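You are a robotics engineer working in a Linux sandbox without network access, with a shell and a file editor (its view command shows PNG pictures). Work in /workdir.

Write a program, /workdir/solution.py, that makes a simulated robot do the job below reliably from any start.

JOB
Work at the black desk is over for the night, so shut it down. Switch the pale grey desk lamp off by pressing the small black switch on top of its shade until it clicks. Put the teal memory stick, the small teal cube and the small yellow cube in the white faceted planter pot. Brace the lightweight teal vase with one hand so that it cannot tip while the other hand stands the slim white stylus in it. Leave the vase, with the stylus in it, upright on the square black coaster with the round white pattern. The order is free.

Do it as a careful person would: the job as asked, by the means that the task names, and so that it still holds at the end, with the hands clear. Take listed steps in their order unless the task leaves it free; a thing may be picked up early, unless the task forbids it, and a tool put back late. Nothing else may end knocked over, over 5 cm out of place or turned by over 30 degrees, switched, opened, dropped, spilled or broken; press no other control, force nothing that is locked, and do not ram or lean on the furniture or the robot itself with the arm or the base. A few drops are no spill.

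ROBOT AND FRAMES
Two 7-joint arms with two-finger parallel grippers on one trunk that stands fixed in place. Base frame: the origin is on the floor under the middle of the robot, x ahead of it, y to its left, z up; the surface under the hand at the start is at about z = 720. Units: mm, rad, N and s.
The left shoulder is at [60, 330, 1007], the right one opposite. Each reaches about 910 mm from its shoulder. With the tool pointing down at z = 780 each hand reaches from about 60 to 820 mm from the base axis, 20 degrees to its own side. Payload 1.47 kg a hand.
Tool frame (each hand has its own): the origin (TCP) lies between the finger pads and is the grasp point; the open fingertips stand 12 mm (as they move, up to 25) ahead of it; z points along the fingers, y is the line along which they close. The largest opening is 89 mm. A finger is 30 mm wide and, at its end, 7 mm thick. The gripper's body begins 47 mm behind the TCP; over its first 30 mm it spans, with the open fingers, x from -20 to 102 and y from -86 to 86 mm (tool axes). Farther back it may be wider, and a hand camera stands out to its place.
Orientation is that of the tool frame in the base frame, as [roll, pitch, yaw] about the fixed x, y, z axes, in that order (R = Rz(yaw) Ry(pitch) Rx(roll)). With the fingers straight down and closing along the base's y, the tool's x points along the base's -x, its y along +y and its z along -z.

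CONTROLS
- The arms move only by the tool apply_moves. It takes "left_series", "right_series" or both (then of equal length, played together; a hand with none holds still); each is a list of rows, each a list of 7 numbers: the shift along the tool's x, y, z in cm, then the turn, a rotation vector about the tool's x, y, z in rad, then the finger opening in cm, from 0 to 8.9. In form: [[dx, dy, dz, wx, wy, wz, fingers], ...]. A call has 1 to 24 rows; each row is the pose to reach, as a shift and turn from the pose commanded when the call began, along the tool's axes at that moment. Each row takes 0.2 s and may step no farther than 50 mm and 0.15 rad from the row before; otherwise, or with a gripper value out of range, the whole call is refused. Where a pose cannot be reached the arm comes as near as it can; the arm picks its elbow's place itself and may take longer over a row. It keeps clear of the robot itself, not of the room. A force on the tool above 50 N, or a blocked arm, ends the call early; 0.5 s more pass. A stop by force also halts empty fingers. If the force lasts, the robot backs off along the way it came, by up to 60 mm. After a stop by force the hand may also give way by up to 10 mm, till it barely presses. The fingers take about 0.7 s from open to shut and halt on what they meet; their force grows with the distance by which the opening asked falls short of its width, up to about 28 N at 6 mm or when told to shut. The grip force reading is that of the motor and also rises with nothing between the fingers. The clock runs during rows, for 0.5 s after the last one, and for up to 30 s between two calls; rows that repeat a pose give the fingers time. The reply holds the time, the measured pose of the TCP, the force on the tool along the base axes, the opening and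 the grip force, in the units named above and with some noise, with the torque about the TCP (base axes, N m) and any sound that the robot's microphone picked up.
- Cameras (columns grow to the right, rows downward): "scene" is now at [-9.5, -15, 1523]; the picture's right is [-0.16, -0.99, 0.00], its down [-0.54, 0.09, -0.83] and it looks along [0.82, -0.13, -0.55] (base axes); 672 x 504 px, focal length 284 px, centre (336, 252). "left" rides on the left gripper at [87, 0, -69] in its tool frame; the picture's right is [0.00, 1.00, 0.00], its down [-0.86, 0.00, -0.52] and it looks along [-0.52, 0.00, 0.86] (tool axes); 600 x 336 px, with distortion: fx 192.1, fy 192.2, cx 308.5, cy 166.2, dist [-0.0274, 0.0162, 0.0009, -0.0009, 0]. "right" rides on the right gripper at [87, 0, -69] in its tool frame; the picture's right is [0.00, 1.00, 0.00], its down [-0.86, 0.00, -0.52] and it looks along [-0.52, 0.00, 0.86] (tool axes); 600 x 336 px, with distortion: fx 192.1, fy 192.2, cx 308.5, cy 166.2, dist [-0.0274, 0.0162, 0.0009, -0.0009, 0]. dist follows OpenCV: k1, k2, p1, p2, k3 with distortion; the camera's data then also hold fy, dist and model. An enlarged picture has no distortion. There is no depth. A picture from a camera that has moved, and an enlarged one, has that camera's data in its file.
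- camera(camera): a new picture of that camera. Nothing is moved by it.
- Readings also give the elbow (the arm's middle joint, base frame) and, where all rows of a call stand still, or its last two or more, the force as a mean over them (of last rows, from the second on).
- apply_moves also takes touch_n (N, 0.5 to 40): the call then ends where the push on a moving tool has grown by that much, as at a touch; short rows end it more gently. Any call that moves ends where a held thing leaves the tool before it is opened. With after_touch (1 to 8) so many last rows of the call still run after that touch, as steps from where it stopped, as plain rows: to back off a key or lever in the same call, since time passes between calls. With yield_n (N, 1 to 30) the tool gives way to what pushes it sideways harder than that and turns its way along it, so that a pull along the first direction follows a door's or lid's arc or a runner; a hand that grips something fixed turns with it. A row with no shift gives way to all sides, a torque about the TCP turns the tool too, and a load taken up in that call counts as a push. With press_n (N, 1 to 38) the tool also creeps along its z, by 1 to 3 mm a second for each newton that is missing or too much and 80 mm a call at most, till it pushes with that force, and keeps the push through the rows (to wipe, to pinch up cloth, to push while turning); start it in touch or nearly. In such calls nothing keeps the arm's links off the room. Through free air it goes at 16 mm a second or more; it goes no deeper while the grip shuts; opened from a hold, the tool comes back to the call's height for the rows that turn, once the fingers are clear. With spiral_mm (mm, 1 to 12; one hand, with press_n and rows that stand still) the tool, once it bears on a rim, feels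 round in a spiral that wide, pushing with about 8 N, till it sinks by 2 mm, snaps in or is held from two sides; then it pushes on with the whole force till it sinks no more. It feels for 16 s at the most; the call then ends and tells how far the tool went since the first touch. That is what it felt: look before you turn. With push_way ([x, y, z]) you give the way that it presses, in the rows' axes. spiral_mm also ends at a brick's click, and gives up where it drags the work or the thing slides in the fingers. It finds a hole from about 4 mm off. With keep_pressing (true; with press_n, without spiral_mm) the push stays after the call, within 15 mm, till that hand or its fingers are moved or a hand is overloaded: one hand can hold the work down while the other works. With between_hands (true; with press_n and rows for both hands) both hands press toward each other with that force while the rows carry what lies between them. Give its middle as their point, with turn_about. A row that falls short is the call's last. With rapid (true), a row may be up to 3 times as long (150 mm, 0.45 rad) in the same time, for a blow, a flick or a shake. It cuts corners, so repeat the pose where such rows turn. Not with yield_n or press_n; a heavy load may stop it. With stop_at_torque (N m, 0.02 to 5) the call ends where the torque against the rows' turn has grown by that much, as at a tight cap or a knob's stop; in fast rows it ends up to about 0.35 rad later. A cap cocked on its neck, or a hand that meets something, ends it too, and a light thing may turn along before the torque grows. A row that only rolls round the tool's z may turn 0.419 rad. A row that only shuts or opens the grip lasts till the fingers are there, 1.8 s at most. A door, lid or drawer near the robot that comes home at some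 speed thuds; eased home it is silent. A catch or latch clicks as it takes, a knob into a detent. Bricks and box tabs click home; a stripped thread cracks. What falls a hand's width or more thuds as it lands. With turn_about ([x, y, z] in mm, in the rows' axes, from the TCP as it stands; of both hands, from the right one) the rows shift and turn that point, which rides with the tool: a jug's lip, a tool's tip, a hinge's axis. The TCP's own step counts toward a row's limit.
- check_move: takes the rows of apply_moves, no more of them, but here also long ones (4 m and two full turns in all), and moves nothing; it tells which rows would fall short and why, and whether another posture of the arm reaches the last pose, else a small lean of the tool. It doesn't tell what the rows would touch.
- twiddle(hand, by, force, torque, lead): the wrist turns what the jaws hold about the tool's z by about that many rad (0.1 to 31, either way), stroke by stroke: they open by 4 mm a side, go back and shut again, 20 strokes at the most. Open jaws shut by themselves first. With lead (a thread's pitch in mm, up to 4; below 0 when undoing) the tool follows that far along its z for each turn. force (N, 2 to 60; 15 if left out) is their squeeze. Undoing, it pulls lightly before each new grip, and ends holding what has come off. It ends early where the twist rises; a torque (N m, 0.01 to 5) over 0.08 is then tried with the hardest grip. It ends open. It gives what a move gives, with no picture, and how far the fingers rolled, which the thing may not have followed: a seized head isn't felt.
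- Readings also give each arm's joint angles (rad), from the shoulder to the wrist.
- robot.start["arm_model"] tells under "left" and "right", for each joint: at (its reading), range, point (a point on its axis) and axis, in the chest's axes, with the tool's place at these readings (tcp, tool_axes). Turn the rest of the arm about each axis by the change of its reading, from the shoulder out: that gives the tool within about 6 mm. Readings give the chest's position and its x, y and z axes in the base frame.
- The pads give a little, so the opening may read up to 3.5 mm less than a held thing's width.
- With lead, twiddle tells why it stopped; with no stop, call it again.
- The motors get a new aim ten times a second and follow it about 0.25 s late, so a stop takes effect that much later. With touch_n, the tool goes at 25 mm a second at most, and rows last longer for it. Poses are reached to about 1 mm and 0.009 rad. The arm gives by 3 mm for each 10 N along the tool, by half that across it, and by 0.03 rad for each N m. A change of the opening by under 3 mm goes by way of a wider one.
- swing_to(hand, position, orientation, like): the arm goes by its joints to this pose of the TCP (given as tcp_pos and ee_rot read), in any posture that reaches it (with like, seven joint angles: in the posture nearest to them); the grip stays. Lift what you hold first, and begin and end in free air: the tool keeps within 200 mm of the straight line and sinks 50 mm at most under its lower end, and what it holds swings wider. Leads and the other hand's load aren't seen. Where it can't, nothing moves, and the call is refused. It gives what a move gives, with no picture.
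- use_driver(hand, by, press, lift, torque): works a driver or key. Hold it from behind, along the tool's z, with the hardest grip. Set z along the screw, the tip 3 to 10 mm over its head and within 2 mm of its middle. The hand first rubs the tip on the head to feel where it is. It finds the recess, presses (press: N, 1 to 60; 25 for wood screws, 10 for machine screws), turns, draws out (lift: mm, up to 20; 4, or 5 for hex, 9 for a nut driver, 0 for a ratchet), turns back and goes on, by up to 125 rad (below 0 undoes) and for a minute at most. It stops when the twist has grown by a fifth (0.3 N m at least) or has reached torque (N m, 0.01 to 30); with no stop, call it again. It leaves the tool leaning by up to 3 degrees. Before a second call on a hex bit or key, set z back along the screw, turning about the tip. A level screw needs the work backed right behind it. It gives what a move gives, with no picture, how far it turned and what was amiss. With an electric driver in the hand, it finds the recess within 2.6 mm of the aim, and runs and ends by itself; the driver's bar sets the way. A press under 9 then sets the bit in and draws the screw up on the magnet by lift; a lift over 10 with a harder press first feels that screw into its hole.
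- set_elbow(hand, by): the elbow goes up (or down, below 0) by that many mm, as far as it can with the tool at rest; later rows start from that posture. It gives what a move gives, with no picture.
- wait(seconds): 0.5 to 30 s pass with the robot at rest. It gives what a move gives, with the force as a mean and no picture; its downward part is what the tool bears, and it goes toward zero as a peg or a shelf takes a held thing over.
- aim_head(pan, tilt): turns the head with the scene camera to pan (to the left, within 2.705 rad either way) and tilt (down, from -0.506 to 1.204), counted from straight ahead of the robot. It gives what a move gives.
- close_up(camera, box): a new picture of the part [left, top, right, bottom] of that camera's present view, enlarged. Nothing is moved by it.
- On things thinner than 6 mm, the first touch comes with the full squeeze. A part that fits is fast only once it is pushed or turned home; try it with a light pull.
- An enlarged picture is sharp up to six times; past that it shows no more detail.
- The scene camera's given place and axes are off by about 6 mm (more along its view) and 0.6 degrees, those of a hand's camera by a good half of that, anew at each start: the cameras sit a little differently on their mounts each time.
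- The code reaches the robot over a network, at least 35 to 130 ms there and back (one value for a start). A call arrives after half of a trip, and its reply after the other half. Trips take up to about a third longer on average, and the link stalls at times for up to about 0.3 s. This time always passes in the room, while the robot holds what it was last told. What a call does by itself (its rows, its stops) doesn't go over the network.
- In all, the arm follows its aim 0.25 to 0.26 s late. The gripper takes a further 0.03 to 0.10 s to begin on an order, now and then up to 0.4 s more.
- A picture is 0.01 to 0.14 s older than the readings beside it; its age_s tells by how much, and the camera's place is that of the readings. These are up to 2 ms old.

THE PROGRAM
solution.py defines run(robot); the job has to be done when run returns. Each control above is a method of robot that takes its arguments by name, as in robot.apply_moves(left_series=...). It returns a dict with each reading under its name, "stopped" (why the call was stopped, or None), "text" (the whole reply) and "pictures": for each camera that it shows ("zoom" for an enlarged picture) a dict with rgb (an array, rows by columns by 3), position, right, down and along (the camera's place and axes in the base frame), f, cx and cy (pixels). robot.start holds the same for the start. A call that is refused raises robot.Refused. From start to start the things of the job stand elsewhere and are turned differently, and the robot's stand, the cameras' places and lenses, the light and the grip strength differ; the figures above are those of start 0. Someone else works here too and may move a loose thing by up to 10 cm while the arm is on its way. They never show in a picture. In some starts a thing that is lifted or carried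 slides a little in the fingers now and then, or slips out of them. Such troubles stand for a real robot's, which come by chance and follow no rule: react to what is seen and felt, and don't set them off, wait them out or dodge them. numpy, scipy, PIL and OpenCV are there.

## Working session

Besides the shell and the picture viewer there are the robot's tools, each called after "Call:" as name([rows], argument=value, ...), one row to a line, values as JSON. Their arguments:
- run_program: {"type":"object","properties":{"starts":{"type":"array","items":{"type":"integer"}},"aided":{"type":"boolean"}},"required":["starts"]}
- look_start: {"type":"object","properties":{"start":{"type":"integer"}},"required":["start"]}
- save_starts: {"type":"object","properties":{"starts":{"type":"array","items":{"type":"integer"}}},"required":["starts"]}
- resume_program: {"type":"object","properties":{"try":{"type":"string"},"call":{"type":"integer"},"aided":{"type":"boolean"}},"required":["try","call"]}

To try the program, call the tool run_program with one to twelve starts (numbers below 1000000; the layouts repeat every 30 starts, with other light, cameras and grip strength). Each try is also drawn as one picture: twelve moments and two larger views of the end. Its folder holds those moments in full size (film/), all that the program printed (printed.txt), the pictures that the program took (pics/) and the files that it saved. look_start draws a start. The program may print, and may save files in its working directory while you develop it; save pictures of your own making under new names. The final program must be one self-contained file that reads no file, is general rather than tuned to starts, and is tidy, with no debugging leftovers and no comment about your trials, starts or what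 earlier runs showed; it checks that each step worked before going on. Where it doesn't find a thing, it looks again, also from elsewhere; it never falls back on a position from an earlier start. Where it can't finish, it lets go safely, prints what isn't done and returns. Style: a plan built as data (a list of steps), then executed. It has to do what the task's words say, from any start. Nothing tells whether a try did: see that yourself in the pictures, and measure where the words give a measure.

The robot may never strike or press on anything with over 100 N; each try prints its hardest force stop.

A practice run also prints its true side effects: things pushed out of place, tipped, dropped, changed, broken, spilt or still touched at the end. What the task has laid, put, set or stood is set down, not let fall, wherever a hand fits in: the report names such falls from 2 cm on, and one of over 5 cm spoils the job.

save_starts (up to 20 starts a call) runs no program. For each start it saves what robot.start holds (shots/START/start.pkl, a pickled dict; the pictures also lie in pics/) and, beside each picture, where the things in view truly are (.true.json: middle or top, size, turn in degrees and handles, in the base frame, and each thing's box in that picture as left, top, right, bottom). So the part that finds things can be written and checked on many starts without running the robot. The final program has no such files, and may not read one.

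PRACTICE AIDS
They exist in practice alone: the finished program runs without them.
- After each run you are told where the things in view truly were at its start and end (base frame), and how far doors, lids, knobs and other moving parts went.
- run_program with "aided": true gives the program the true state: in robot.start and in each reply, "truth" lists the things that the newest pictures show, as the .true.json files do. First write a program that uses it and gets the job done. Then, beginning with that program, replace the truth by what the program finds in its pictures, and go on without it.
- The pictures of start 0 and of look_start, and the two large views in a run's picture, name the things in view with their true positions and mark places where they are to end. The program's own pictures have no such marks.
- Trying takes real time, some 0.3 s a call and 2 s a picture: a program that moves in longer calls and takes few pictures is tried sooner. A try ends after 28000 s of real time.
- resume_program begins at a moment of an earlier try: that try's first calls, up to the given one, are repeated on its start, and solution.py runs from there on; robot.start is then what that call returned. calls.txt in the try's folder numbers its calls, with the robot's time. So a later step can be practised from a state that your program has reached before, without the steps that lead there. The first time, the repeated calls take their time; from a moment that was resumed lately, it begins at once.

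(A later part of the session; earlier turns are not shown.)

```bash
cd /workdir; cat src/45_finding.py src/50_body.py
```

```text
# ---------------------------------------------------------------- how things look

def corners(x, y, z):
    return np.array(list(itertools.product(x, y, z)), float)


def hoops(profile, sides=20):
    """The corners of a turned shape, from its (height, radius) pairs."""
    return np.array([r * heading(2 * math.pi * k / sides) + z * UP for z, r in profile for k in range(sides)])


def rounded(half_x, half_y, radius, z):
    return (corners((radius - half_x, half_x - radius), (radius - half_y, half_y - radius), (z,))[:, None]
            + hoops([(0, radius)], 12)).reshape(-1, 3)


def slab(level, length, width, half):
    """The blob that lies within `half` of a rectangle with these half sides."""
    off = lambda along, across: np.hypot(np.maximum(np.abs(along) - length, 0), np.maximum(np.abs(across) - width, 0))
    return Blob(level, math.hypot(length, width), half, off, np.arange(0, 180, min(57 * half / length, 15)) if length else [0])


def off_ring(along, across, radius):
    return np.abs(np.hypot(along, across) - radius)


def off_coaster_pattern(along, across):
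    return np.minimum(off_ring(along, across, 27.9), np.abs(np.maximum(np.abs(along), np.abs(across)) - 42.6))


# A mark is the outline of some corners: a patch of its tint, a hole in it, or a thin line of it.
Mark = namedtuple("Mark", "form tint corners weight", defaults=[1.0])
# A blob is a thing's rough plan at some level: what lies within `half` of a figure that reaches so far from its
# middle. off(along, across) is the distance from the figure, and `yaws` are the figure's turns to try (degrees).
Blob = namedtuple("Blob", "level reach half off yaws")
# `turns` are the yaws to try, `slack` how far the blob may lie from the thing, and `least` the match that counts
# as found. `guises` holds the marks for each way that the thing may lie.
Look = namedtuple("Look", "blob turns slack least guises")

CUBE = corners((-11, 11), (-11, 11), (0, CUBE_EDGE))
VASE = hoops(VASE_PROFILE)
PLANTER = hoops([(0, 28.5), (33, 44), (PLANTER_HEIGHT, 38.8)], 7)
STYLUS = hoops([(-STYLUS_HALF, 1), (15 - STYLUS_HALF, STYLUS_RADIUS), (STYLUS_HALF, STYLUS_RADIUS)], 8)[:, ::-1]
# The pointed and the blunt end of the stylus, each from its tip along z.
STYLUS_ENDS = [[Mark("patch", "white", hoops([(0, tip), (taper, STYLUS_RADIUS), (45, STYLUS_RADIUS)], 8))]
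               for tip, taper in ((1, 15), (3.5, 1.5))]
SWITCH_MARKS = [Mark("hole", "light", corners((-4.5, 4.5), (-4.5, 4.5), (0, 4)) @ rod(0 * UP, SWITCH_AXIS, 1).rotation.T)]
# The sunk screws at the pivots of the wide open fingers, in the tool frame.
FINGER_SCREWS = [Mark("patch", "black", hoops([(0, 4.8)], 16)[:, ::-1] + (13.3, y, -33.7)) for y in (-56.1, 56.1)]
STICK_GUISES = [[Mark("patch", "teal", corners((-26.5 * end, 14.2 * end), *body)),
                 Mark("patch", "white", corners((14.2 * end, 26.5 * end), *plug), 0.4)]
                for body, plug in ((((-9.2, 9.2), (2, 5)), ((-5.5, 5.5), (2, 6))), (((-4, 4), (2, 17)), ((-2, 2), (3, 15))))
                for end in (1, -1)]
VASE_MOUTH = Mark("hole", "light", hoops([(VASE_HEIGHT, 12.7)]), 0.5)
COASTER_RING = Mark("line", "white", hoops([(COASTER_HEIGHT, 27.9)], 32))
COASTER_BORDER = Mark("line", "white", rounded(42.6, 42.6, 6.5, COASTER_HEIGHT))
COASTER_BLOB = Blob(COASTER_HEIGHT, 60, 1.5, off_coaster_pattern, range(0, 90, 3))
LOOKS = {
    "planter": Look(Blob(PLANTER_HEIGHT, 35, 3, lambda u, v: off_ring(u, v, 35), [0.0]), range(0, 50, 10), 6, 0.55, [[
        Mark("patch", "white", PLANTER), Mark("line", "white", hoops([(PLANTER_HEIGHT, 36.8)], 7))]]),
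    "vase": Look(slab(50, 0, 0, 42), (0,), 12, 0.5, [[Mark("patch", "teal", VASE), VASE_MOUTH]]),
    "coaster": Look(COASTER_BLOB, (-1, 0, 1), 3, 0.42, [[COASTER_RING, COASTER_BORDER]]),
    "covered coaster": Look(COASTER_BLOB, (-1, 0, 1), 4, 0.45, [[COASTER_BORDER]]),
    "teal cube": Look(slab(11, 0, 0, 10), range(0, 90, 15), 5, 0.6, [[Mark("patch", "teal", CUBE)]]),
    "yellow cube": Look(slab(11, 0, 0, 10), range(0, 90, 15), 5, 0.5,
                        [[Mark("patch", "yellow", CUBE)], [Mark("patch", "yellow", CUBE[1::2]), Mark("patch", "orange", CUBE, 1.5)]]),
    "memory stick": Look(slab(4, 12, 0, 7), (-10, 0, 10), 8, 0.6, STICK_GUISES),
    "stylus": Look(slab(4, 78, 0, 3.5), (-1, 0, 1), 4, 0.75,
                   [[Mark("patch", "white", STYLUS * (end, 1, 1) + STYLUS_RADIUS * UP)] for end in (1, -1)]),
    "mouse pad": Look(slab(2, 102, 75, 20), (-5, 0, 5), 16, 0.7, [[Mark("patch", "orange", rounded(122.5, 95, 12, 2))]]),
}


# ---------------------------------------------------------------- finding things

COMPASS = np.array([heading(angle)[:2] for angle in np.radians(np.arange(1, 360, 7.5))])


def outlines(pixels, count=64):
    """Points spread evenly round the hull of each set of pixels (n, m, 2), and the outward normals there."""
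    rows = np.arange(len(pixels))[:, None]
    hull = pixels[rows, (pixels @ COMPASS.T).argmax(1)]
    hull = np.concatenate([hull, hull[:, :1]], axis=1)
    along = np.cumsum(np.linalg.norm(np.diff(hull, axis=1, prepend=hull[:, :1]), axis=2) + 1e-6, axis=1)
    along = (along / along[:, -1:] + 2 * rows).ravel()
    points, ahead = (np.stack([np.interp((np.arange(count) + share) / count + 2 * rows, along, hull[..., k].ravel())
                               for k in (0, 1)], axis=-1) for share in (0.49, 0.51))
    return points, unit(ahead - points + 1e-12)[..., ::-1] * (1, -1)


def match(view, marks, frames, reach=1.5):
    """How well the marks fit the picture, up to 1, at each of the frames; `reach` is the fit's slack in pixels."""
    total = 0.0
    for form, tint, points, weight in marks:
        on, outward = outlines(view.pixels(points @ frames[:, :3, :3].transpose(0, 2, 1) + frames[:, None, :3, 3]))
        layer, step = view.tint(tint, reach / 2), outward * (reach + (form == "line"))
        inner, outer = view.read(layer, on - step), view.read(layer, on + step)
        if form == "line":
            contrast = 1.5 * (view.read(layer, on) - np.maximum(inner, outer) / 2 - (inner + outer) / 4)
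        else:
            contrast = inner - outer if form == "patch" else outer - inner
        seen = np.mean(np.isfinite(contrast), axis=1)
        total += weight * np.nansum(np.tanh(contrast), axis=1) / contrast.shape[1] / np.maximum(0.3 + 0.7 * seen, 0.6)
    return total / sum(mark.weight for mark in marks)


def settle(view, marks, frames_at, guesses, steps, slack):
    """Slides the marks from the best of the guesses to where they fit best; gives the match and the settings.

    frames_at turns rows of settings into frames; `steps` are the settings' changes for about a millimetre."""
    guesses = np.array(guesses, float)
    moves = np.array(list(itertools.product(*[(0, -step, step) if step else (0,) for step in steps])))
    scale = view.scale(frames_at(guesses)[0, :3, 3])
    stride = slack / 2
    guesses = guesses[np.argsort(-match(view, marks, frames_at(guesses), max(round(slack * scale / 2), 1.5)))[:6]]
    tries = (guesses[:, None] + stride * moves).reshape(-1, len(steps))
    for _ in range(40):
        reach = max(round(stride * scale * 1.5) / 1.5, 1.5)
        scores = match(view, marks, frames_at(tries), reach)
        if scores.argmax() == 0:
            if stride < 0.3:
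                break
            stride /= 2
        tries = tries[scores.argmax()] + stride * moves
    return scores.max(), tries[0]


def best_fit(fits):
    return max(fits, key=lambda fit: fit[0], default=(0.0, None))


def frames_of(turns, places):
    """A frame for each row of rotation vectors and of places."""
    frames = np.tile(np.eye(4), (len(places), 1, 1))
    frames[:, :3, :3], frames[:, :3, 3] = Rotation.from_rotvec(turns).as_matrix(), places
    return frames


def standing_frames(settings):
    """Frames on the desk from rows of x, y, yaw and seeming size, which takes up a camera's error along its view."""
    frames = frames_of(settings[:, 2:3] * UP, settings[:, :3] * (1, 1, 0) + DESK_Z * UP)
    frames[:, :3, :3] *= np.clip(settings[:, 3], 0.93, 1.07)[:, None, None]
    return frames


def blob_places(view, look, middle, radius, allowed, count=4):
    """The likeliest places (x, y, yaw) of a thing within so far of `middle`, by its rough plan."""
    level, reach, half, off_figure, yaws = look.blob
    cell, rim = max(half / 5, 1.5), max(half / 2, 4)
    extent = math.ceil((reach + half + 1.5 * rim) / cell)
    offsets = np.arange(-extent - radius // cell, extent + radius // cell + 1) * cell
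    plan = at_height(middle, DESK_Z + level) + np.stack(np.meshgrid(offsets, offsets, [0], indexing="ij"), axis=-1)[:, :, 0]
    layer = view.read(view.tint(look.guises[0][0].tint), view.pixels(plan))
    if np.isnan(layer).all():
        return []
    layer = np.nan_to_num(layer, nan=np.nanpercentile(layer, 30)).astype(np.float32)
    u, v = np.mgrid[-extent:extent + 1, -extent:extent + 1] * cell
    yaws, responses = np.radians(yaws), []
    for yaw in yaws:
        off = off_figure(u * math.cos(yaw) + v * math.sin(yaw), v * math.cos(yaw) - u * math.sin(yaw))
        inner, outer = off <= half, np.abs(off - half - rim) <= rim / 2
        responses.append(cv2.filter2D(layer, -1, (inner / inner.sum() - outer / outer.sum()).astype(np.float32)))
    best = np.max(responses, axis=0)[extent:-extent, extent:-extent]
    i, j = np.nonzero(best == ndimage.maximum_filter(best, size=int((half + 10) / cell) * 2 + 1))
    order = np.argsort(-best[i, j])[:60]
    i, j = i[order] + extent, j[order] + extent
    good = allowed(plan[i, j])
    return [(*plan[a, b, :2], yaws[np.argmax([one[a, b] for one in responses])]) for a, b in zip(i[good], j[good])][:count]


def dimness(view, points):
    """How much darker the picture is at the points than at its palest; this tells the grey lead from the stylus."""
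    layer = view.tint("white")
    values = view.read(layer, view.pixels(points))
    return max(np.percentile(layer, 97) - np.nanmedian(values), 0) if np.isfinite(values).any() else 0.0


def fit_thing(view, name, place):
    """Fits a thing's marks near a rough place (x, y, yaw); gives the match and the thing."""
    look = LOOKS[name]
    guesses = [(*place[:2], place[2] + radians(turn), 1.0) for turn in look.turns]
    steps = (1, 1, (len(look.turns) > 1) / np.abs(look.guises[0][-1].corners[:, 0]).max(), 0.012 * (name in BULKY))
    score, (x, y, yaw, _) = best_fit(settle(view, marks, standing_frames, guesses, steps, look.slack) for marks in look.guises)
    thing = Thing(name, (x, y, DESK_Z), yaw)
    if name == "stylus":
        score -= 0.3 * dimness(view, carry(thing.frame, beads(STYLUS_RADIUS, (-60, 0, 5), (60, 0, 5))[:, :3]))
    return score, thing


def find_thing(view, name, middle, radius, allowed):
    """The best fit of a thing within so far of `middle`, at places that are allowed; gives the match and the thing."""
    return best_fit(fit_thing(view, name, place) for place in blob_places(view, LOOKS[name], middle, radius, allowed))


def confirm_thing(view, last):
    """The best fit of a thing within a few millimetres of its last place; gives the match and the thing."""
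    shifts = np.mgrid[-8:9:2, -8:9:2].reshape(2, -1).T
    frames = standing_frames(np.array([(*last.foot[:2] + shift, last.yaw, 1) for shift in shifts]))
    scores = np.max([match(view, marks, frames) for marks in LOOKS[last.name].guises], axis=0) - np.hypot(*shifts.T) / 150
    return scores.max(), Thing(last.name, frames[scores.argmax(), :3, 3], last.yaw)


def trace_lead(view, lead, across, slack, watched=True):
    """The lead's points, moved sideways to the smooth course on which the picture shows a thin line.

    Points that are not `watched` are not looked for and only follow the others."""
    shifts = np.arange(-slack, slack + 1.0)
    points = lead[:, None] + shifts[:, None] * across
    pixels, layer = view.pixels(points), view.tint("light", 0.4)
    step = view.pixels(points + across) - pixels
    side = unit(step) * np.clip(3.5 * np.linalg.norm(step, axis=2, keepdims=True), 2.5, 9)
    on, left, right = (view.read(layer, pixels + k * side) for k in (0, -1, 1))
    line = np.maximum(on - np.maximum(left, right), (np.minimum(left, right) - on) / 1.5)
    costs = 0.003 * np.abs(shifts) - np.nan_to_num(np.tanh(3 * np.maximum(line, 0))) * np.reshape(watched, (-1, 1))
    total, origins = costs[-1] + np.abs(shifts) / 10, []
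    for row in costs[-2::-1]:
        choices = total + 0.025 * (shifts[:, None] - shifts) ** 2
        origins.append(choices.argmin(1))
        total = row + choices.min(1)
    course = [total.argmin()]
    for origin in origins[::-1]:
        course.append(origin[course[-1]])
    return points[np.arange(len(lead)), course]


# ---------------------------------------------------------------- moving

TRAVEL_OPENING = 40.0
OTHER = {"left": "right", "right": "left"}


class Body:
    """The robot with its newest readings, and motions that keep clear of what is known of the room."""

    def __init__(self, robot):
        self.robot, self.readings = robot, dict(robot.start)
        self.arms = {hand: Arm(hand, robot.start) for hand in ("left", "right")}
        self.openings = {hand: WIDE_OPEN for hand in self.arms}
        self.loads = {hand: None for hand in self.arms}
        self.desk_frame, self.lead, self.lead_give = np.eye(4), LEAD, LEAD_GIVE
        self.things, self.at_rest = {}, False
        # The small things that left the hand at their vessel, and those of them that were then seen in it.
        self.offered, self.stowed = set(), set()

    def call(self, name, **arguments):
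        try:
            reply = getattr(self.robot, name)(**arguments)
        except self.robot.Refused as refusal:
            raise Setback(f"{name} was refused: {refusal}") from refusal
        self.readings.update(reply)
        return reply

    def tool(self, hand):
        rotation = Rotation.from_euler("xyz", self.readings[hand + "_ee_rot"]).as_matrix()
        return pose(rotation, self.readings[hand + "_tcp_pos"])

    def joints(self, hand):
        return np.array(self.readings[hand + "_joint angles"])

    def width(self, hand):
        return self.readings[hand + "_opening"]

    def in_room(self, solids):
        return [solid.moved(self.desk_frame) for solid in solids]

    def obstacles(self, without=()):
        solids = TRUNK + self.in_room(solid for name, solid in FURNITURE.items() if name not in without)
        solids += [solid for name, thing in self.things.items() if name not in without for solid in thing.solids()]
        if "stylus" in self.offered and "vase" in self.things and "vase" not in without:
            solids.append(STYLUS_IN_VASE.moved(self.things["vase"].frame))
        return solids

    def space(self, hand, opening=None, without=(), other_at=None):
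        """The hand's surroundings, less the named things; the other arm stands as now, or at all of other_at."""
        other = OTHER[hand]
        postures = [self.joints(other)] if other_at is None else other_at
        balls = [self.arms[other].balls(posture[None], self.width(other), None if k else self.loads[other])
                 for k, posture in enumerate(postures)]
        other_balls = np.vstack([middles[0] for middles, _ in balls]), np.concatenate([radii for _, radii in balls])
        hanging = self.lead[self.lead[:, 2] > DESK_Z + 14]
        knots = hanging[np.linspace(0, len(hanging) - 1, 5).astype(int)]
        return Space(self.arms[hand], opening or max(self.width(hand), self.openings[hand]), self.loads[hand],
                     DESK_TOP.moved(self.desk_frame), self.obstacles(without), other_balls,
                     [rod(a, b, 2 * LEAD_RADIUS) for a, b in zip(knots, knots[1:])], self.lead_give)

    def fits(self, hand, space, way):
        """Whether the arm, from the posture that it has now, can follow the way."""
        return space.rate(self.joints(hand)[None], np.array([[self.tool(hand), *way[1:]]]), leap=1.3)[0][0] > LEAST_GAP - 6

    def reach(self, hand, ways, costs=0.0, work=None):
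        """Chooses one of the tool ways, goes to its first pose, and gives its index.

        The ways are judged in the space `work`, the route there among all that is known."""
        if self.openings[hand] > TRAVEL_OPENING + 10:
            self.grip(hand, TRAVEL_OPENING)
        ways, costs, work = np.array(ways), np.zeros(len(ways)) + costs, work or self.space(hand)
        options = work.rank(self.joints(hand), ways, costs)
        if not options:
            raise NoRoom(f"the {hand} arm has no room for it")
        for _ in range(4):
            now = self.joints(hand)
            route = Router(self.space(hand).excuse(now), work, ways, costs, options).search(now)
            if route is NO_ROUTE:
                break
            if all(self.follow(hand, leg) for leg in route.legs[:-1]):
                self.follow(hand, route.legs[-1])
                if self.fits(hand, work, ways[route.index]):
                    return route.index
        raise NoRoom(f"the {hand} arm finds no free way")

    def follow(self, hand, leg):
        """Goes one leg of a route, and tells whether the arm has come to stand as foreseen."""
        if leg.poses is None:
            self.call("swing_to", hand=hand, position=list(self.readings[hand + "_tcp_pos"]),
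                      orientation=list(self.readings[hand + "_ee_rot"]), like=leg.posture.tolist())
        else:
            self.move(hand, *leg.poses)
        return np.abs(self.joints(hand) - leg.posture).max() < 0.25

    def play(self, hand, poses, **options):
        """One row for each pose, in as few calls as may be; ends at the first stop."""
        self.at_rest = False
        for k in range(0, len(poses), 24):
            back = np.linalg.inv(self.tool(hand))
            rows = [[*(step[:3, 3] / 10).tolist(), *Rotation.from_matrix(step[:3, :3]).as_rotvec().tolist(),
                     self.openings[hand] / 10] for step in back @ np.array(poses[k:k + 24])]
            reply = self.call("apply_moves", **{hand + "_series": rows}, **options)
            if reply["stopped"]:
                break
        return reply

    def glide(self, hand, *goals, pace=40.0, **options):
        """Moves evenly through the goals, at most `pace` mm a row, and gives the reply."""
        keys = [self.tool(hand), *goals]
        lengths = [max(distance / pace, angle / 0.13, 1e-6) for distance, angle in map(span, keys, keys[1:])]
        marks = np.concatenate([[0], np.cumsum(lengths)])
        rows = np.interp(np.linspace(0, marks[-1], math.ceil(marks[-1]) + 1)[1:], marks, np.arange(len(keys)))
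        legs = np.minimum(rows.astype(int), len(goals) - 1)
        return self.play(hand, [blend(keys[k], keys[k + 1], [r - k])[0] for k, r in zip(legs, rows)], **options)

    def move(self, hand, *goals, pace=40.0):
        """A glide that has to arrive."""
        reply = self.glide(hand, *goals, pace=pace)
        distance, angle = span(self.tool(hand), goals[-1])
        if reply["stopped"] or distance > 8 or angle > 0.06:
            raise Setback(f"the {hand} hand did not arrive: {reply['stopped']}")

    def grip(self, hand, opening):
        self.openings[hand] = float(np.clip(opening, 0, WIDE_OPEN))
        self.play(hand, [self.tool(hand)])
        return self.width(hand)
```

```bash
cd /workdir; cat src/55_watcher.py src/70_plan.py
```

```text
# ---------------------------------------------------------------- looking

Hold = namedtuple("Hold", "name frame least")
STRAY = 130.0


def silhouette(name, foot, with_stylus=False):
    """Clouds of points whose hulls cover a tall thing in any picture."""
    clouds = [(VASE if name == "vase" else hoops([(0, 30), (33, 44), (PLANTER_HEIGHT, 39)])) * 1.05 + foot]
    return clouds + [hoops([(VASE_HEIGHT, 13), (170, 26)]) + foot] * with_stylus


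class Watcher(Body):
    """What the robot learns from its cameras."""

    def __init__(self, robot):
        super().__init__(robot)
        self.held = {hand: None for hand in self.arms}
        self.head = View(robot.start["pictures"]["scene"])
        self.camera_errors = {camera: np.zeros(3) for camera in ("scene", "left", "right")}
        self.lamp_off, self.head_aligned, self.last_coaster = False, False, None
        # Where each thing was expected when a hand's camera last failed to see it.
        self.missed = {}

    def look(self, hand):
        picture = self.call("camera", camera=hand)["pictures"][hand]
        return View(picture, self.tool(hand)[:3, :3] @ self.camera_errors[hand])

    def look_closely(self, points):
        """An enlarged picture of these points from the head's camera."""
        picture = self.call("close_up", camera="scene", box=self.head.box(points))["pictures"]["zoom"]
        return View(picture, self.camera_errors["scene"])

    def turn_head(self, pan, tilt):
        self.call("aim_head", pan=float(pan), tilt=float(tilt))
        self.head = View(self.call("camera", camera="scene")["pictures"]["scene"])

    def calibrate(self, hand):
        """Learns how far the hand's camera is off from where its picture shows the fingers' screws."""
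        if self.width(hand) < WIDE_OPEN - 1:
            self.grip(hand, WIDE_OPEN)
        view, tool = self.look(hand), self.tool(hand)
        guesses = np.mgrid[-9:10:1.5, -9:10:1.5, -12:13:2].reshape(3, -1).T @ view.axes @ tool[:3, :3]
        score, shift = settle(view, FINGER_SCREWS, lambda shifts: tool @ frames_of(0 * shifts, shifts), guesses, (1, 1, 1), 1)
        if score > 0.85:
            self.camera_errors[hand] -= shift

    # ---- the desk and the lamp

    def place_desk(self, view, middle, radius):
        """Sets the desk's frame by the orange mouse pad; tells whether the picture shows that."""
        score, pad = find_thing(view, "mouse pad", middle, radius, lambda points: points[:, 0] > -200)
        if score < LOOKS["mouse pad"].least:
            return False
        turn = about(UP, wrapped(pad.yaw - PAD_YAW, math.pi))
        self.move_desk(pose(turn, pad.foot - turn @ PAD_PLACE))
        return True

    def move_desk(self, frame):
        self.desk_frame, self.lead = frame, carry(frame, LEAD)

    def get_ready(self):
        self.calibrate("left")
        self.calibrate("right")
        self.find_desk()

    def find_desk(self):
        """Finds the desk, looking round if need be, and leaves the head aimed at the work."""
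        pans = [0.0, -0.7, 0.7]
        while not self.place_desk(self.head, (450, 0), 650):
            if not pans:
                raise Setback("the desk is not to be seen")
            self.turn_head(pans.pop(0), 0.75)
        sight = carry(self.desk_frame, WORK_AREA).mean(0) - self.head.position
        self.turn_head(math.atan2(sight[1], sight[0]), math.atan2(-sight[2], math.hypot(*sight[:2])))
        pad = carry(self.desk_frame, PAD_PLACE)
        self.place_desk(self.look_closely(pad + hoops([(0, 200)])), pad, 50)

    def align_desk(self, switch):
        """Corrects the desk's frame by where the hand's camera has found the switch."""
        self.move_desk(shifted(self.desk_frame, at_height(switch - carry(self.desk_frame, SWITCH_PLACE), 0)))

    def sight_switch(self, view):
        """The sight line to the lamp's switch in a list, which is empty if the picture does not show it."""
        guess = carry(self.desk_frame, SWITCH_PLACE)
        plane = np.linalg.svd([guess - view.position])[2][1:]
        frames = lambda shifts: np.array([pose(self.desk_frame[:3, :3], place) for place in guess + shifts @ plane])
        guesses = np.mgrid[-30:31:2, -30:31:2].reshape(2, -1).T
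        score, shift = settle(view, SWITCH_MARKS, frames, guesses, (1, 1), 2)
        return [(view.position, unit(guess + shift @ plane - view.position))] * bool(score > 0.7)

    def lamp_glow(self):
        """How bright the wall behind the lamp is, against the wall higher up."""
        view = self.look("right")
        lit, unlit = (np.nanmean(view.read(view.rgb.mean(2), view.pixels(carry(self.desk_frame, wall))))
                      for wall in (LAMPLIT_WALL, UNLIT_WALL))
        return lit / unlit

    # ---- the things on the desk

    def in_sight(self, view, points):
        """Which of the points lie over the desk, with no furniture between them and the camera."""
        lines = points[:, None] + np.linspace(0, 0.9, 40)[:, None] * (view.position - points)[:, None]
        on_desk = carry(np.linalg.inv(self.desk_frame), points)[:, :2].min(1) > -10
        return on_desk & (gap_to(self.in_room(FURNITURE.values()), lines).min(1) > -15)

    def less_tall_things(self, view, but=None):
        """The view without what the vase and the planter cover, and so without what is in them."""
        return view.without(*(cloud for name in TALL if name != but and name in self.things for cloud in
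                              silhouette(name, self.things[name].foot, name == "vase" and "stylus" in self.offered)))

    def less_all_things(self, view):
        solids = [solid for name, thing in self.things.items() if name not in TALL for solid in thing.solids()]
        return self.less_tall_things(view).without(*(
            solid.middle + corners(*[(-1, 1)] * 3) * solid.half @ solid.rotation.T for solid in solids))

    def seek(self, view, name, middle, radius, avoid=()):
        """Looks for one thing in a picture, not at the places to avoid; gives the match and the thing, or None."""
        def allowed(points):
            return self.in_sight(view, points) & [all(apart(point, other) > 18 for other in avoid) for point in points]

        view = view if name == "vase" else self.less_tall_things(view, but=name)
        score, thing = find_thing(view, name, middle, radius, allowed)
        return score, thing if score >= LOOKS[name].least + 0.12 * (name in self.stowed) else None

    def seek_covered_coaster(self, view, last):
        """Looks for the coaster's border round the vase's foot; at its last place, a little of that is enough."""
        view, foot = self.less_tall_things(view), self.things["vase"].foot
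        score, thing = fit_thing(view, "covered coaster", (*last.foot[:2], last.yaw))
        stayed = apart(thing.foot, last.foot) < 10 and apart(foot, last.foot) < 100
        score, thing = best_fit([((score + 0.3) * stayed, last),
                                 find_thing(view, "covered coaster", foot, 90, lambda points: self.in_sight(view, points))])
        if score >= LOOKS["covered coaster"].least:
            self.things["coaster"] = Thing("coaster", thing.foot, thing.yaw)

    def take_in(self, view, names, middle, radius):
        """Notes where on the desk the picture shows the named things."""
        scores = {}
        for name in (name for name in (*BULKY, "stylus", "yellow cube", "teal cube", "memory stick") if name in names):
            scores[name], thing = self.seek(view, name, middle, radius)
            if thing:
                self.things[name] = thing
            else:
                del scores[name]
        teal = sorted({"teal cube", "memory stick"} & set(scores), key=scores.get)
        if len(teal) == 2 and apart(*(self.things[name].foot for name in teal)) < 18:
            _, self.things[teal[0]] = self.seek(view, teal[0], middle, radius, [self.things[teal[1]].foot])
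            if not self.things[teal[0]]:
                del self.things[teal[0]], scores[teal[0]]
        self.stowed -= set(scores)
        self.offered -= set(scores)

    def overview(self):
        area = carry(self.desk_frame, WORK_AREA)
        return self.look_closely(np.vstack([area, area + UP * VASE_HEIGHT]))

    def survey(self, view):
        """Finds everything on the desk afresh in an overview."""
        self.last_coaster, self.things = self.things.get("coaster", self.last_coaster), {}
        self.take_in(view, KINDS, carry(self.desk_frame, WORK_AREA).mean(0), 310)
        if "vase" in self.things and "coaster" not in self.things and self.last_coaster:
            self.seek_covered_coaster(view, self.last_coaster)
        if "vase" in self.things and "stylus" in self.offered - self.stowed and self.seen_in_vase(view):
            self.stowed.add("stylus")
        self.lead = trace_lead(self.less_all_things(view), carry(self.desk_frame, LEAD), self.desk_frame[:3, 1], 70)

    def align_head(self, overview):
        """Learns how far the head's camera is off, from the things that the right hand's camera sees as well."""
        view = self.look("right")
        fits = [(thing, *self.seek(view, name, thing.foot, 35)) for name, thing in self.things.items()]
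        pairs = [(thing.foot - overview.position, seen.foot - thing.foot) for thing, score, seen in fits if seen and score > 0.7]

        def misses(error):
            return np.concatenate([0.1 * error] + [(error - ray * error[2] / ray[2] - shift)[:2] for ray, shift in pairs])

        error = optimize.least_squares(misses, np.zeros(3), loss="soft_l1", f_scale=1.5).x
        self.camera_errors["scene"] += error
        overview.position += error
        self.survey(overview)
        self.head_aligned = True

    def scan(self, hand, names):
        self.take_in(self.look(hand), names, self.tool(hand)[:3, 3], 260)

    def glance(self, hand, name):
        """Looks for a thing from near by, and notes what else is plainly no longer where it was. Gives it or None."""
        view = self.look(hand)
        held = [hold.name for hold in self.held.values() if hold]
        for other in (other for other in TALL if other in self.things and other not in (name, *held)):
            score, thing = self.seek(view, other, self.things[other].foot, STRAY)
            if score > 0.7 and apart(thing.foot, self.things[other].foot) > 12:
                self.things[other] = thing
        _, thing = self.seek(view, name, self.things[name].foot, STRAY)
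        if not thing and name not in BULKY:
            score, thing = confirm_thing(self.less_tall_things(view), self.things[name])
            thing = thing if score > 0.55 * LOOKS[name].least else None
        self.things[name] = thing or self.things[name]
        if name not in BULKY:
            near = (self.lead[:, 2] < DESK_Z + 12) & (gap_to(self.things[name].solids(), self.lead) < 50)
            self.lead = trace_lead(self.less_all_things(view), self.lead, self.desk_frame[:3, 1], 12, near)
        return thing

    def spot(self, hand, name):
        """Finds a thing again from near by. Where the head has found it anew after a miss, the head is trusted."""
        expected, missed = self.things[name].foot, self.missed.pop(name, None)
        if not self.glance(hand, name) and (missed is None or apart(missed, expected) > 10):
            self.missed[name] = expected
            raise Setback(f"the {name} is not to be seen where it was")
        return self.things[name]

    def seen_in_planter(self, name):
        """Whether the right hand's camera sees the thing's tint in the planter's mouth."""
        view, foot = self.look("right"), self.things["planter"].foot
        inside = foot + hoops(itertools.product((30, 55), range(2, 28, 2)), 24)
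        tint = view.read(view.tint(LOOKS[name].guises[0][0].tint), view.pixels(inside))
        rim = view.read(view.tint(LOOKS[name].guises[0][0].tint), view.pixels(foot + hoops([(PLANTER_HEIGHT, 32)])))
        return np.mean(tint > np.nanmedian(rim) + 0.8) > 0.12

    # ---- the stylus at the vase

    def sight_mouth(self, view):
        """Where the middle of the vase's mouth is."""
        guesses = [(*self.things["vase"].foot[:2] + shift, 0, 1) for shift in np.mgrid[-12:13:4, -12:13:4].reshape(2, -1).T]
        score, (x, y, _, _) = settle(view, [VASE_MOUTH], standing_frames, guesses, (1, 1, 0, 0.02), 3)
        return at_height((x, y) if score > 0.4 else self.things["vase"].foot, DESK_Z + VASE_HEIGHT)

    def sight_stylus(self, tip, down):
        """The vase's mouth, and the held stylus's tip and direction in the right tool's frame, by the left camera."""
        view, tool = self.look("left"), self.tool("right")
        grip = tip - down * ((tip - tip_reach(2 * STYLUS_RADIUS) * UP) @ down)

        def frames(settings):
            """From rows of the stylus's tilt in the fingers, its length below them, and a shift across them."""
            turns = Rotation.from_rotvec(settings[:, :1] * (0, 1, 0))
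            upright = Rotation.from_matrix(rod(down, 0 * down, 1).rotation)
            return tool @ frames_of((turns * upright).as_rotvec(), grip + turns.apply(down) * settings[:, 1:2]
                                    + turns.apply(np.cross(down, (0, 1, 0))) * settings[:, 2:])

        guesses = list(itertools.product(np.arange(-0.4, 0.41, 0.02), math.dist(tip, grip) + np.arange(-15, 21, 5), [0]))
        score, settings = best_fit(settle(view, marks, frames, guesses, (0.007, 1, 1), 3) for marks in STYLUS_ENDS)
        if score > 0.62:
            end = np.linalg.inv(tool) @ frames(settings[None])[0]
            tip, down = end[:3, 3], -end[:3, 2]
        return self.sight_mouth(view), tip, down

    def seen_in_vase(self, view):
        """Whether the picture shows the end of the stylus standing out of the vase's mouth."""
        foot = self.things["vase"].foot

        def frames(settings):
            """From rows of where the stylus passes the mouth and how it leans."""
            leans = unit(np.column_stack([np.clip(settings[:, 2:], -0.35, 0.35), np.ones(len(settings))]))
            mouths = foot + np.column_stack([np.clip(settings[:, :2], -14, 14), np.full(len(settings), VASE_HEIGHT)])
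            return frames_of(np.cross(UP, leans), mouths + 45 * leans) @ np.diag([1, -1, -1, 1])

        guesses = list(itertools.product(*[range(-12, 13, 4)] * 2, *[(-0.25, -0.12, 0, 0.12, 0.25)] * 2))
        return settle(view, STYLUS_ENDS[1], frames, guesses, (1, 1, 0.03, 0.03), 3)[0] > 0.6


# ---------------------------------------------------------------- the plan

# Each step: its words, the skill and what it is given, and how to tell that the step is done.
Step = namedtuple("Step", "words skill arguments done")
PLAN = [
    Step("switch the lamp off", "switch_lamp_off", (), lambda worker: worker.lamp_off),
    Step("find the things on the desk", "get_bearings", (), lambda worker: worker.head_aligned),
    Step("put the teal cube in the planter", "stow", ("teal cube",), lambda worker: "teal cube" in worker.stowed),
    Step("put the yellow cube in the planter", "stow", ("yellow cube",), lambda worker: "yellow cube" in worker.stowed),
    Step("put the memory stick in the planter", "stow", ("memory stick",), lambda worker: "memory stick" in worker.stowed),
    Step("stand the stylus in the braced vase", "stand_stylus", (), lambda worker: "stylus" in worker.stowed),
    Step("leave the vase on the coaster", "put_vase_on_coaster", (), Worker.vase_on_coaster),
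    Step("take the hands clear and look the desk over", "take_stock", (), lambda worker: worker.at_rest),
]
ROUNDS, GOES_AT_A_STEP = 3, 3


def attempt(action, *arguments):
    """Runs the action, and gives the setback that it met, if any."""
    try:
        action(*arguments)
    except Setback as setback:
        print(f"Setback: {setback}.")
        return setback
    return None


def carry_out(worker, step):
    """Has a few goes at a step. Where room is short, the hand may push the hanging lead a little farther aside."""
    worker.lead_give = LEAD_GIVE
    for _ in range(GOES_AT_A_STEP):
        if step.done(worker):
            return
        setback = attempt(getattr(worker, step.skill), *step.arguments)
        if isinstance(setback, NoRoom):
            worker.lead_give += LEAD_GIVE
        for _ in range(GOES_AT_A_STEP):
            setback = setback and attempt(worker.recover)


def run(robot):
    worker = Worker(robot)
    if not attempt(worker.get_ready):
        for _ in range(ROUNDS):
            for step in PLAN:
                carry_out(worker, step)
    left_over = [step.words for step in PLAN if not step.done(worker)]
    print("Not done: " + "; ".join(left_over) + "." if left_over else "The desk is shut down.")
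```

```bash
cd /workdir; sed -n 1,330p src/60_skills.py
```

```text
# ---------------------------------------------------------------- handling

# How a small thing is pinched: the width between the fingers, how high their tips stay and how the hand is turned
# to the thing; then how far from the thing's middle and at what lean (degrees) it may be done, best first.
Pinch = namedtuple("Pinch", "width above turn asides leans")
PINCHES = {
    "teal cube": Pinch(CUBE_EDGE, 10.0, 0, (0,), (0, -12, 12, -24, 24, -36, 36)),
    "yellow cube": Pinch(CUBE_EDGE, 10.0, 0, (0,), (0, -12, 12, -24, 24, -36, 36)),
    "memory stick": Pinch(18.0, 0.0, 0, (0, -7, 7), (0, -10, 10, -20, 20)),
    "stylus": Pinch(2 * STYLUS_RADIUS, 0.0, 0, (61,), (-12, 0, -20)),
}
# Pinches that only serve to bring a thing out of a tight spot.
MAKESHIFT_PINCHES = {
    "memory stick": [Pinch(53.0, 1.0, 90, (0, -6, 6, -11, 11), (0, -12, 12, -24, 24, -36, 36)),
                     Pinch(18.0, 0.0, 0, (14, -14, 21, -21), (0, -12, 12, -24, 24))],
    "stylus": [Pinch(2 * STYLUS_RADIUS, 0.0, 0, (0, -30, 30, -55, 55), (0, -15, 15, -30, 30, -45, 45))],
}
VESSELS = {"teal cube": "planter", "yellow cube": "planter", "memory stick": "planter", "stylus": "vase"}
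PAD_HALF = 15.0
CARRY_GRIP, BRACE_GRIP, CARRY_HEIGHT = 66.0, 92.0, 18.0
FACINGS = np.radians(np.arange(-180, 180, 20))
VASE_BALLS = np.array([(0, 0, z, r) for z, r in ((45, 45), (78, 37), (105, 26), (135, 20), (155, 22))]
                      + [(*point, 12) for point in hoops([(12, 24)], 8)])
Team = namedtuple("Team", "cost foot left way")


def way_to_vase(tool):
    """The open fingers come in where the vase is slim, and then sink round its belly."""
    high = shifted(tool, 22 * UP)
    return [backed(high, 70), high, tool]


def best_of_each(options, now=None):
    """The best option for each way, best first; postures far from `now` count as a little worse."""
    if now is not None:
        options = [option._replace(cost=option.cost + 0.25 * effort(option.postures[0], now)) for option in options]
    best = {}
    for option in sorted(options, key=cost_of):
        best.setdefault(option.index, option)
    return list(best.values())


class Worker(Watcher):
    """The handling that the job is made of. Anything that goes amiss raises Setback."""

    def approach(self, hand, name, plan, space, opening=None, still_good=lambda way: True):
        """Goes to the start of the best way to a thing, and looks at the thing again from there.

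        plan(thing) gives the ways and their costs, space() where to judge them. Gives the way, fitted to the look."""
        for _ in range(5):
            before = self.things[name]
            ways, costs = plan(before)
            planned = np.array(ways[self.reach(hand, ways, costs, space())])
            if opening:
                self.grip(hand, opening)
            way = self.spot(hand, name).change_since(before) @ planned
            distance, angle = span(planned[1], way[1])
            near = distance < 3 and angle < 0.06 or distance < 18 and angle < 0.25 and self.fits(hand, space(), way)
            if near and still_good(way):
                return way
        raise Setback(f"the {name} is never where it was last seen")

    def feel_to(self, hand, goal, pace=2.5):
        """Creeps towards the goal and stops at a touch; tells whether it touched."""
        stopped = self.glide(hand, goal, pace=pace, touch_n=3.0)["stopped"]
        self.check_hold(hand)
        return bool(stopped)

    def take(self, hand, name, least, most):
        """Shuts the fingers on a thing whose width has to lie between least and most."""
        width = self.grip(hand, 0)
        if self.readings["stopped"] or not least < width < most:
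            raise Setback(f"the {hand} fingers missed the {name}")
        frame = np.linalg.inv(self.tool(hand)) @ self.things[name].frame
        frame[1, 3] = 0.0
        self.held[hand] = Hold(name, frame, max(0.3 * width, 5))

    def check_hold(self, hand):
        if self.held[hand] and self.width(hand) < self.held[hand].least:
            raise Setback(f"the {self.held[hand].name} slipped out of the {hand} hand")

    def let_go(self, hand, spare):
        self.grip(hand, self.width(hand) + spare)
        self.held[hand] = self.loads[hand] = None

    def draw_back(self, hand, by=70.0):
        """Takes the open hand back the way its fingers point, or as near to that as there is room for."""
        tool, space = self.tool(hand), self.space(hand, without=self.things)
        goals = [shifted(backed(tool, share * by), up * UP) for share in (1, 0.7, 0.4) for up in (15, 0, 30)]
        ways = np.array([blend(tool, goal, (0, 0.5, 1)) for goal in goals])
        gap, strain, _ = space.rate(np.tile(self.joints(hand), (len(ways), 1)), ways)
        self.glide(hand, goals[np.argmin(tightness(gap, strain) + 0.3 * np.arange(len(ways)))], pace=15)

    def park(self, hand):
        """Takes the hand up and out of the head's view of the work."""
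        side, work = (1 if hand == "left" else -1), self.space(hand, TRAVEL_OPENING)
        work.soft, work.give = [rod(self.head.position, point, 5) for point in carry(self.desk_frame, WORK_AREA)], 72.0
        if work.clearance(self.joints(hand)[None])[0] < 25 or self.tool(hand)[2, 3] < 1000:
            self.reach(hand, [[grasp(np.array([x, side * y, z]), facing, lean)]
                              for x, y, z in ((330, 330, 1230), (330, 330, 1050), (200, 500, 1280), (150, 650, 1280))
                              for facing in FACINGS[::2] for lean in (-0.6, 0.0, 0.6)], work=work)

    def park_left(self):
        try:
            self.park("left")
        except NoRoom:
            self.park("right")
            self.park("left")

    def take_stock(self):
        """Clears the head's view and finds where everything is now; gives the picture."""
        self.park_left()
        self.park("right")
        overview = self.overview()
        self.survey(overview)
        self.at_rest = True
        return overview

    def hover(self, point):
        """Takes the right hand to where its camera overlooks the desk round a point, given in the desk's frame."""
        point = carry(self.desk_frame, point)
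        self.reach("right", [[grasp(point, facing, lean, 210)] for facing in FACINGS for lean in (-0.3, 0, 0.3, 0.6)])

    def get_bearings(self):
        """Looks the desk over with the head, and checks that against a look from the right hand."""
        overview = self.take_stock()
        self.hover(WORK_MIDDLE)
        self.align_head(overview)

    def search(self, *names):
        """Looks for things whose places are not known, with the head and then the right hand; gives those not found."""
        missing = lambda: [name for name in names if name not in self.things and name not in self.stowed]
        if missing() and not self.at_rest:
            self.take_stock()
        for point in SEARCH_POINTS:
            if missing():
                with contextlib.suppress(NoRoom):
                    self.hover(point)
                    self.scan("right", missing())
        return missing()

    def need(self, *names):
        missing = self.search(*names)
        if missing:
            raise Setback("not to be found: " + ", ".join(missing))

    def recover(self):
        """After a setback: puts down what the hands hold, takes them clear, and looks afresh."""
        for hand in ("right", "left"):
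            hold = self.held[hand]
            if hold and self.width(hand) > hold.least and hand == "right":
                self.put_vase_aside() if hold.name == "vase" else self.put_aside()
                continue
            vessel = hold and self.things.get(VESSELS.get(hold.name))
            if vessel and apart(self.tool(hand)[:3, 3], vessel.foot) < 90:
                self.offered.add(hold.name)
            if self.tool(hand)[2, 3] < DESK_Z + 200:
                self.let_go(hand, 8 if self.tool(hand)[2, 2] < -0.75 else WIDE_OPEN)
                self.draw_back(hand)
            self.held[hand] = self.loads[hand] = None
        self.take_stock()

    # ---- the lamp

    def switch_lamp_off(self):
        switch, axis = self.find_switch(), self.desk_frame[:3, :3] @ SWITCH_AXIS
        ways = []
        for facing in math.atan2(axis[1], axis[0]) + np.radians([-40, -30, -20, -10, 0, 10]):
            along = unit(heading(facing) - axis * (heading(facing) @ axis))
            axes = np.column_stack([-axis, np.cross(axis, along), along]) @ about((0, 1, 0), radians(-4))
            on_it = pose(axes, switch - axes @ (-PAD_HALF, 0, 16))
            ways.append([shifted(on_it, -30 * axis), shifted(on_it, -7 * axis), shifted(on_it, 9 * axis)])
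        clear, near, deep = ways[self.reach("right", ways, work=self.space("right", 1.0, without=["lamp cap"]))]
        self.grip("right", 0)
        before = self.lamp_glow()
        self.move("right", near, pace=10)
        for force in (2.5, 2.0, 2.0):
            reply = self.glide("right", deep, pace=0.8, touch_n=force)
            if "click" in reply["text"] or not reply["stopped"]:
                break
        self.glide("right", shifted(self.tool("right"), -10 * axis), pace=3)
        self.move("right", clear, pace=10)
        if self.lamp_glow() > before * (0.97 if "click" in reply["text"] else 0.85):
            raise Setback("the lamp's light has not gone out")
        self.lamp_off = True

    def find_switch(self):
        """Sights the switch with the right hand's camera from two sides."""
        guess, sightings = carry(self.desk_frame, SWITCH_PLACE), []
        ahead = math.atan2(self.desk_frame[1, 0], self.desk_frame[0, 0])
        for facing, distance in ((-15, 120), (30, 85), (-25, 85), (10, 70)):
            self.reach("right", [[grasp(guess, ahead + radians(facing + turn), radians(lean), distance)]
                                 for turn in (-8, 0, 8) for lean in (80, 85, 90)])
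            sightings += self.sight_switch(self.look("right"))
            switch = meeting_point(sightings)
            if switch is not None:
                self.align_desk(switch)
                return switch
        raise Setback("the lamp's switch is not to be seen")

    # ---- small things

    def lead_gap(self, tool, width, opening):
        """How far the lead stays from the fingers, and from the space between them, as they close on this width."""
        tip, half = tip_reach(width), opening / 2 + 7
        jaws = block((-PAD_HALF, PAD_HALF), (-half, half), (tip - 45, tip)).moved(tool)
        return jaws.distance(beads(2, *self.lead[::3])[:, :3]).min() - LEAD_RADIUS

    def finger_room(self, name, width, tool):
        """The widest fair opening for a pinch at this pose, and the gap that it leaves to the thing's neighbours."""
        near = [solid for other, thing in self.things.items() if other != name for solid in thing.solids()]
        for spare in (18, 13, 9, 6):
            balls = finger_balls(width + spare)
            gap = min(*gap_to(near, carry(tool, balls[:, :3])) - balls[:, 3], self.lead_gap(tool, width, width + spare))
            if gap > 2:
                break
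        return width + spare, gap

    def slides_out(self, thing, grip):
        """The shifts that draw a flat thing, held at `grip`, out from under the lead; no shift if it lies free."""
        solid, = thing.solids()
        if solid.half[2] > 8 or solid.distance(beads(2, *self.lead[::3])[:, :3]).min() > 0:
            return np.zeros((1, 3))
        crossing, (inward, across) = self.lead[solid.distance(self.lead).argmin()], self.desk_frame[:3, :2].T
        away = across * np.sign((grip - crossing) @ across)
        length = (crossing - solid.middle) @ away + np.abs(away @ solid.rotation) @ solid.half + 15
        return length * np.array([away + slant * inward for slant in (0, -0.45, 0.45)])

    def slide_cost(self, thing, slide):
        """Grows with the slide's length, and as the thing comes near to others or to the desk's edge on the way."""
        if not slide.any():
            return 0.0
        spine = carry(thing.frame, np.linspace(-1, 1, 9)[:, None] * (KINDS[thing.name].solids[0].half[0], 0, 0) + 5 * UP)
        swept = spine + np.linspace(0, 1, 6)[:, None, None] * slide
        gap = min(gap_to(self.obstacles(without=[thing.name, "coaster"]), swept).min(),
                  carry(np.linalg.inv(self.desk_frame), thing.foot + slide)[:2].min())
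        return np.linalg.norm(slide) / 25 + max(12 - gap, 0)

    def pinch_ways(self, thing, pinch, shun_lead=False):
        """Ways to look at a thing, pinch it and lift it, and their costs."""
        sides, ways, costs = KINDS[thing.name].sides, [], []
        for side, aside, lean in itertools.product(range(sides), pinch.asides, np.radians(pinch.leans)):
            facing = thing.yaw + radians(pinch.turn) + side * 2 * math.pi / sides
            tip = thing.foot + aside * heading(facing) + UP * (pinch.above + PAD_HALF * abs(math.sin(lean)))
            tool = grasp(tip, facing, lean, tip_reach(pinch.width))
            opening, gap = self.finger_room(thing.name, pinch.width, tool)
            if shun_lead and self.lead_gap(tool, pinch.width, opening) < 1:
                continue
            bump = gap_to(self.in_room(UNEVEN), tip) < 18 and pinch.above < 5
            cost = (5 * abs(lean - radians(pinch.leans[0])) + 0.4 * pinch.asides.index(aside)
                    + (pinch.width + 18 - opening) / 8 + max(2 - gap, 0) + 1.5 * bump)
            for slide in self.slides_out(thing, tip):
                way_out = [shifted(tool, share * slide + up * UP) for share, up in ((0.3, 6), (0.65, 6), (1, 6), (1, 35))]
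                ways.append([backed(tool, 75), backed(tool, 30), tool, *way_out])
                costs.append(cost + self.slide_cost(thing, slide))
        if not ways:
            raise NoRoom(f"the lead is in the way at the {thing.name}")
        return ways, costs

    def pinch_space(self, pinch, without=()):
        flat = [name for name in self.things if name not in ("planter", "vase")]
        return self.space("right", pinch.width + 14, without=[*flat, *without])

    def sink_fingers(self, tool, pinch):
        """Feels down to the pose of a pinch and eases off at a touch; gives how much too high the touch came."""
        if not self.feel_to("right", tool if pinch.above else shifted(tool, -2 * UP)):
            return 0.0
        touch = self.tool("right")
        self.glide("right", shifted(touch, 1.2 * UP))
        return touch[2, 3] - tool[2, 3]

    def pick(self, name, pinch, shun_lead):
        """Pinches a small thing with the right hand and lifts it. Fingers that land on something low go narrower."""
        self.openings["right"] = min(pinch.width + 18, TRAVEL_OPENING)
        _, above, tool, *way_out = self.approach(
            "right", name, lambda thing: self.pinch_ways(thing, pinch, shun_lead), lambda: self.pinch_space(pinch),
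            still_good=lambda way: not shun_lead or self.lead_gap(way[2], pinch.width, pinch.width + 6) > -0.5)
        self.openings["right"], _ = self.finger_room(name, pinch.width, tool)
        self.move("right", above, backed(tool, 16), pace=15)
        too_high = self.sink_fingers(tool, pinch)
        if 2.5 < too_high < 7:
            self.grip("right", pinch.width + 5)
            too_high = self.sink_fingers(tool, pinch)
        if too_high > 11 - pinch.above / 2:
            raise Setback(f"the fingers came down on something beside the {name}")
        self.take("right", name, min(pinch.width / 2, 5), pinch.width + min(0.3 * pinch.width, 8))
        solid = KINDS[name].solids[0].moved(self.held["right"].frame)
        reach = solid.rotation[:, 0] * (solid.half[0] - solid.half[1])
        self.loads["right"] = beads(solid.half[1] + 1, solid.middle - reach, solid.middle + reach)
        del self.things[name]
        self.move("right", shifted(tool, 6 * UP), *way_out, pace=10)
        self.check_hold("right")

    def fetch(self, name):
        """Picks a small thing up properly, first bringing it into the open if there is no room for that."""
        for shun_lead, pinch in itertools.product((True, False), (PINCHES[name], *MAKESHIFT_PINCHES.get(name, ()))):
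            try:
                self.pick(name, pinch, shun_lead)
            except NoRoom:
                continue
            if pinch is not PINCHES[name]:
                self.put_aside()
                self.pick(name, PINCHES[name], True)
            return
        raise NoRoom(f"the right hand has no room to take the {name}")

    def free_spots(self, radius, without=()):
        """Even places on the desk, near the robot, with so much room round them."""
        spots = carry(self.desk_frame, [(x, y, DESK_Z) for x in range(55, 270, 35) for y in range(75, 400, 35)])
        return spots[(gap_to(self.obstacles(without), spots) > radius) & (self.gap_to_bumps(spots) > 36)]

    def gap_to_bumps(self, points):
        return np.minimum(gap_to(self.in_room(UNEVEN), points), self.gap_to_lead(points))

    def gap_to_lead(self, points):
        return spatial.KDTree(self.lead).query(points)[0] - LEAD_RADIUS

    def put_aside(self):
        """Lays the small thing that the right hand holds on a free part of the desk."""
        name, frame, _ = self.held["right"]
        if name == "stylus" and abs((self.tool("right") @ frame)[2, 0]) > 0.85:
            self.glide("right", at_level(self.tool("right"), DESK_Z + VASE_HEIGHT + 175), pace=15)
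        ends = np.linspace(-1, 1, 5)[:, None] * (KINDS[name].solids[0].half[0], 0, 0)
        obstacles, places, costs = self.obstacles(), [], []
        for spot, yaw in itertools.product(self.free_spots(20), FACINGS[::2]):
            place = Thing(name, spot, yaw)
            room = min(gap_to(obstacles, carry(place.frame, ends)).min(), self.gap_to_bumps(carry(place.frame, ends)).min() + 10)
            if room > 15 and carry(np.linalg.inv(self.desk_frame) @ place.frame, ends)[:, :2].min() > 30:
```

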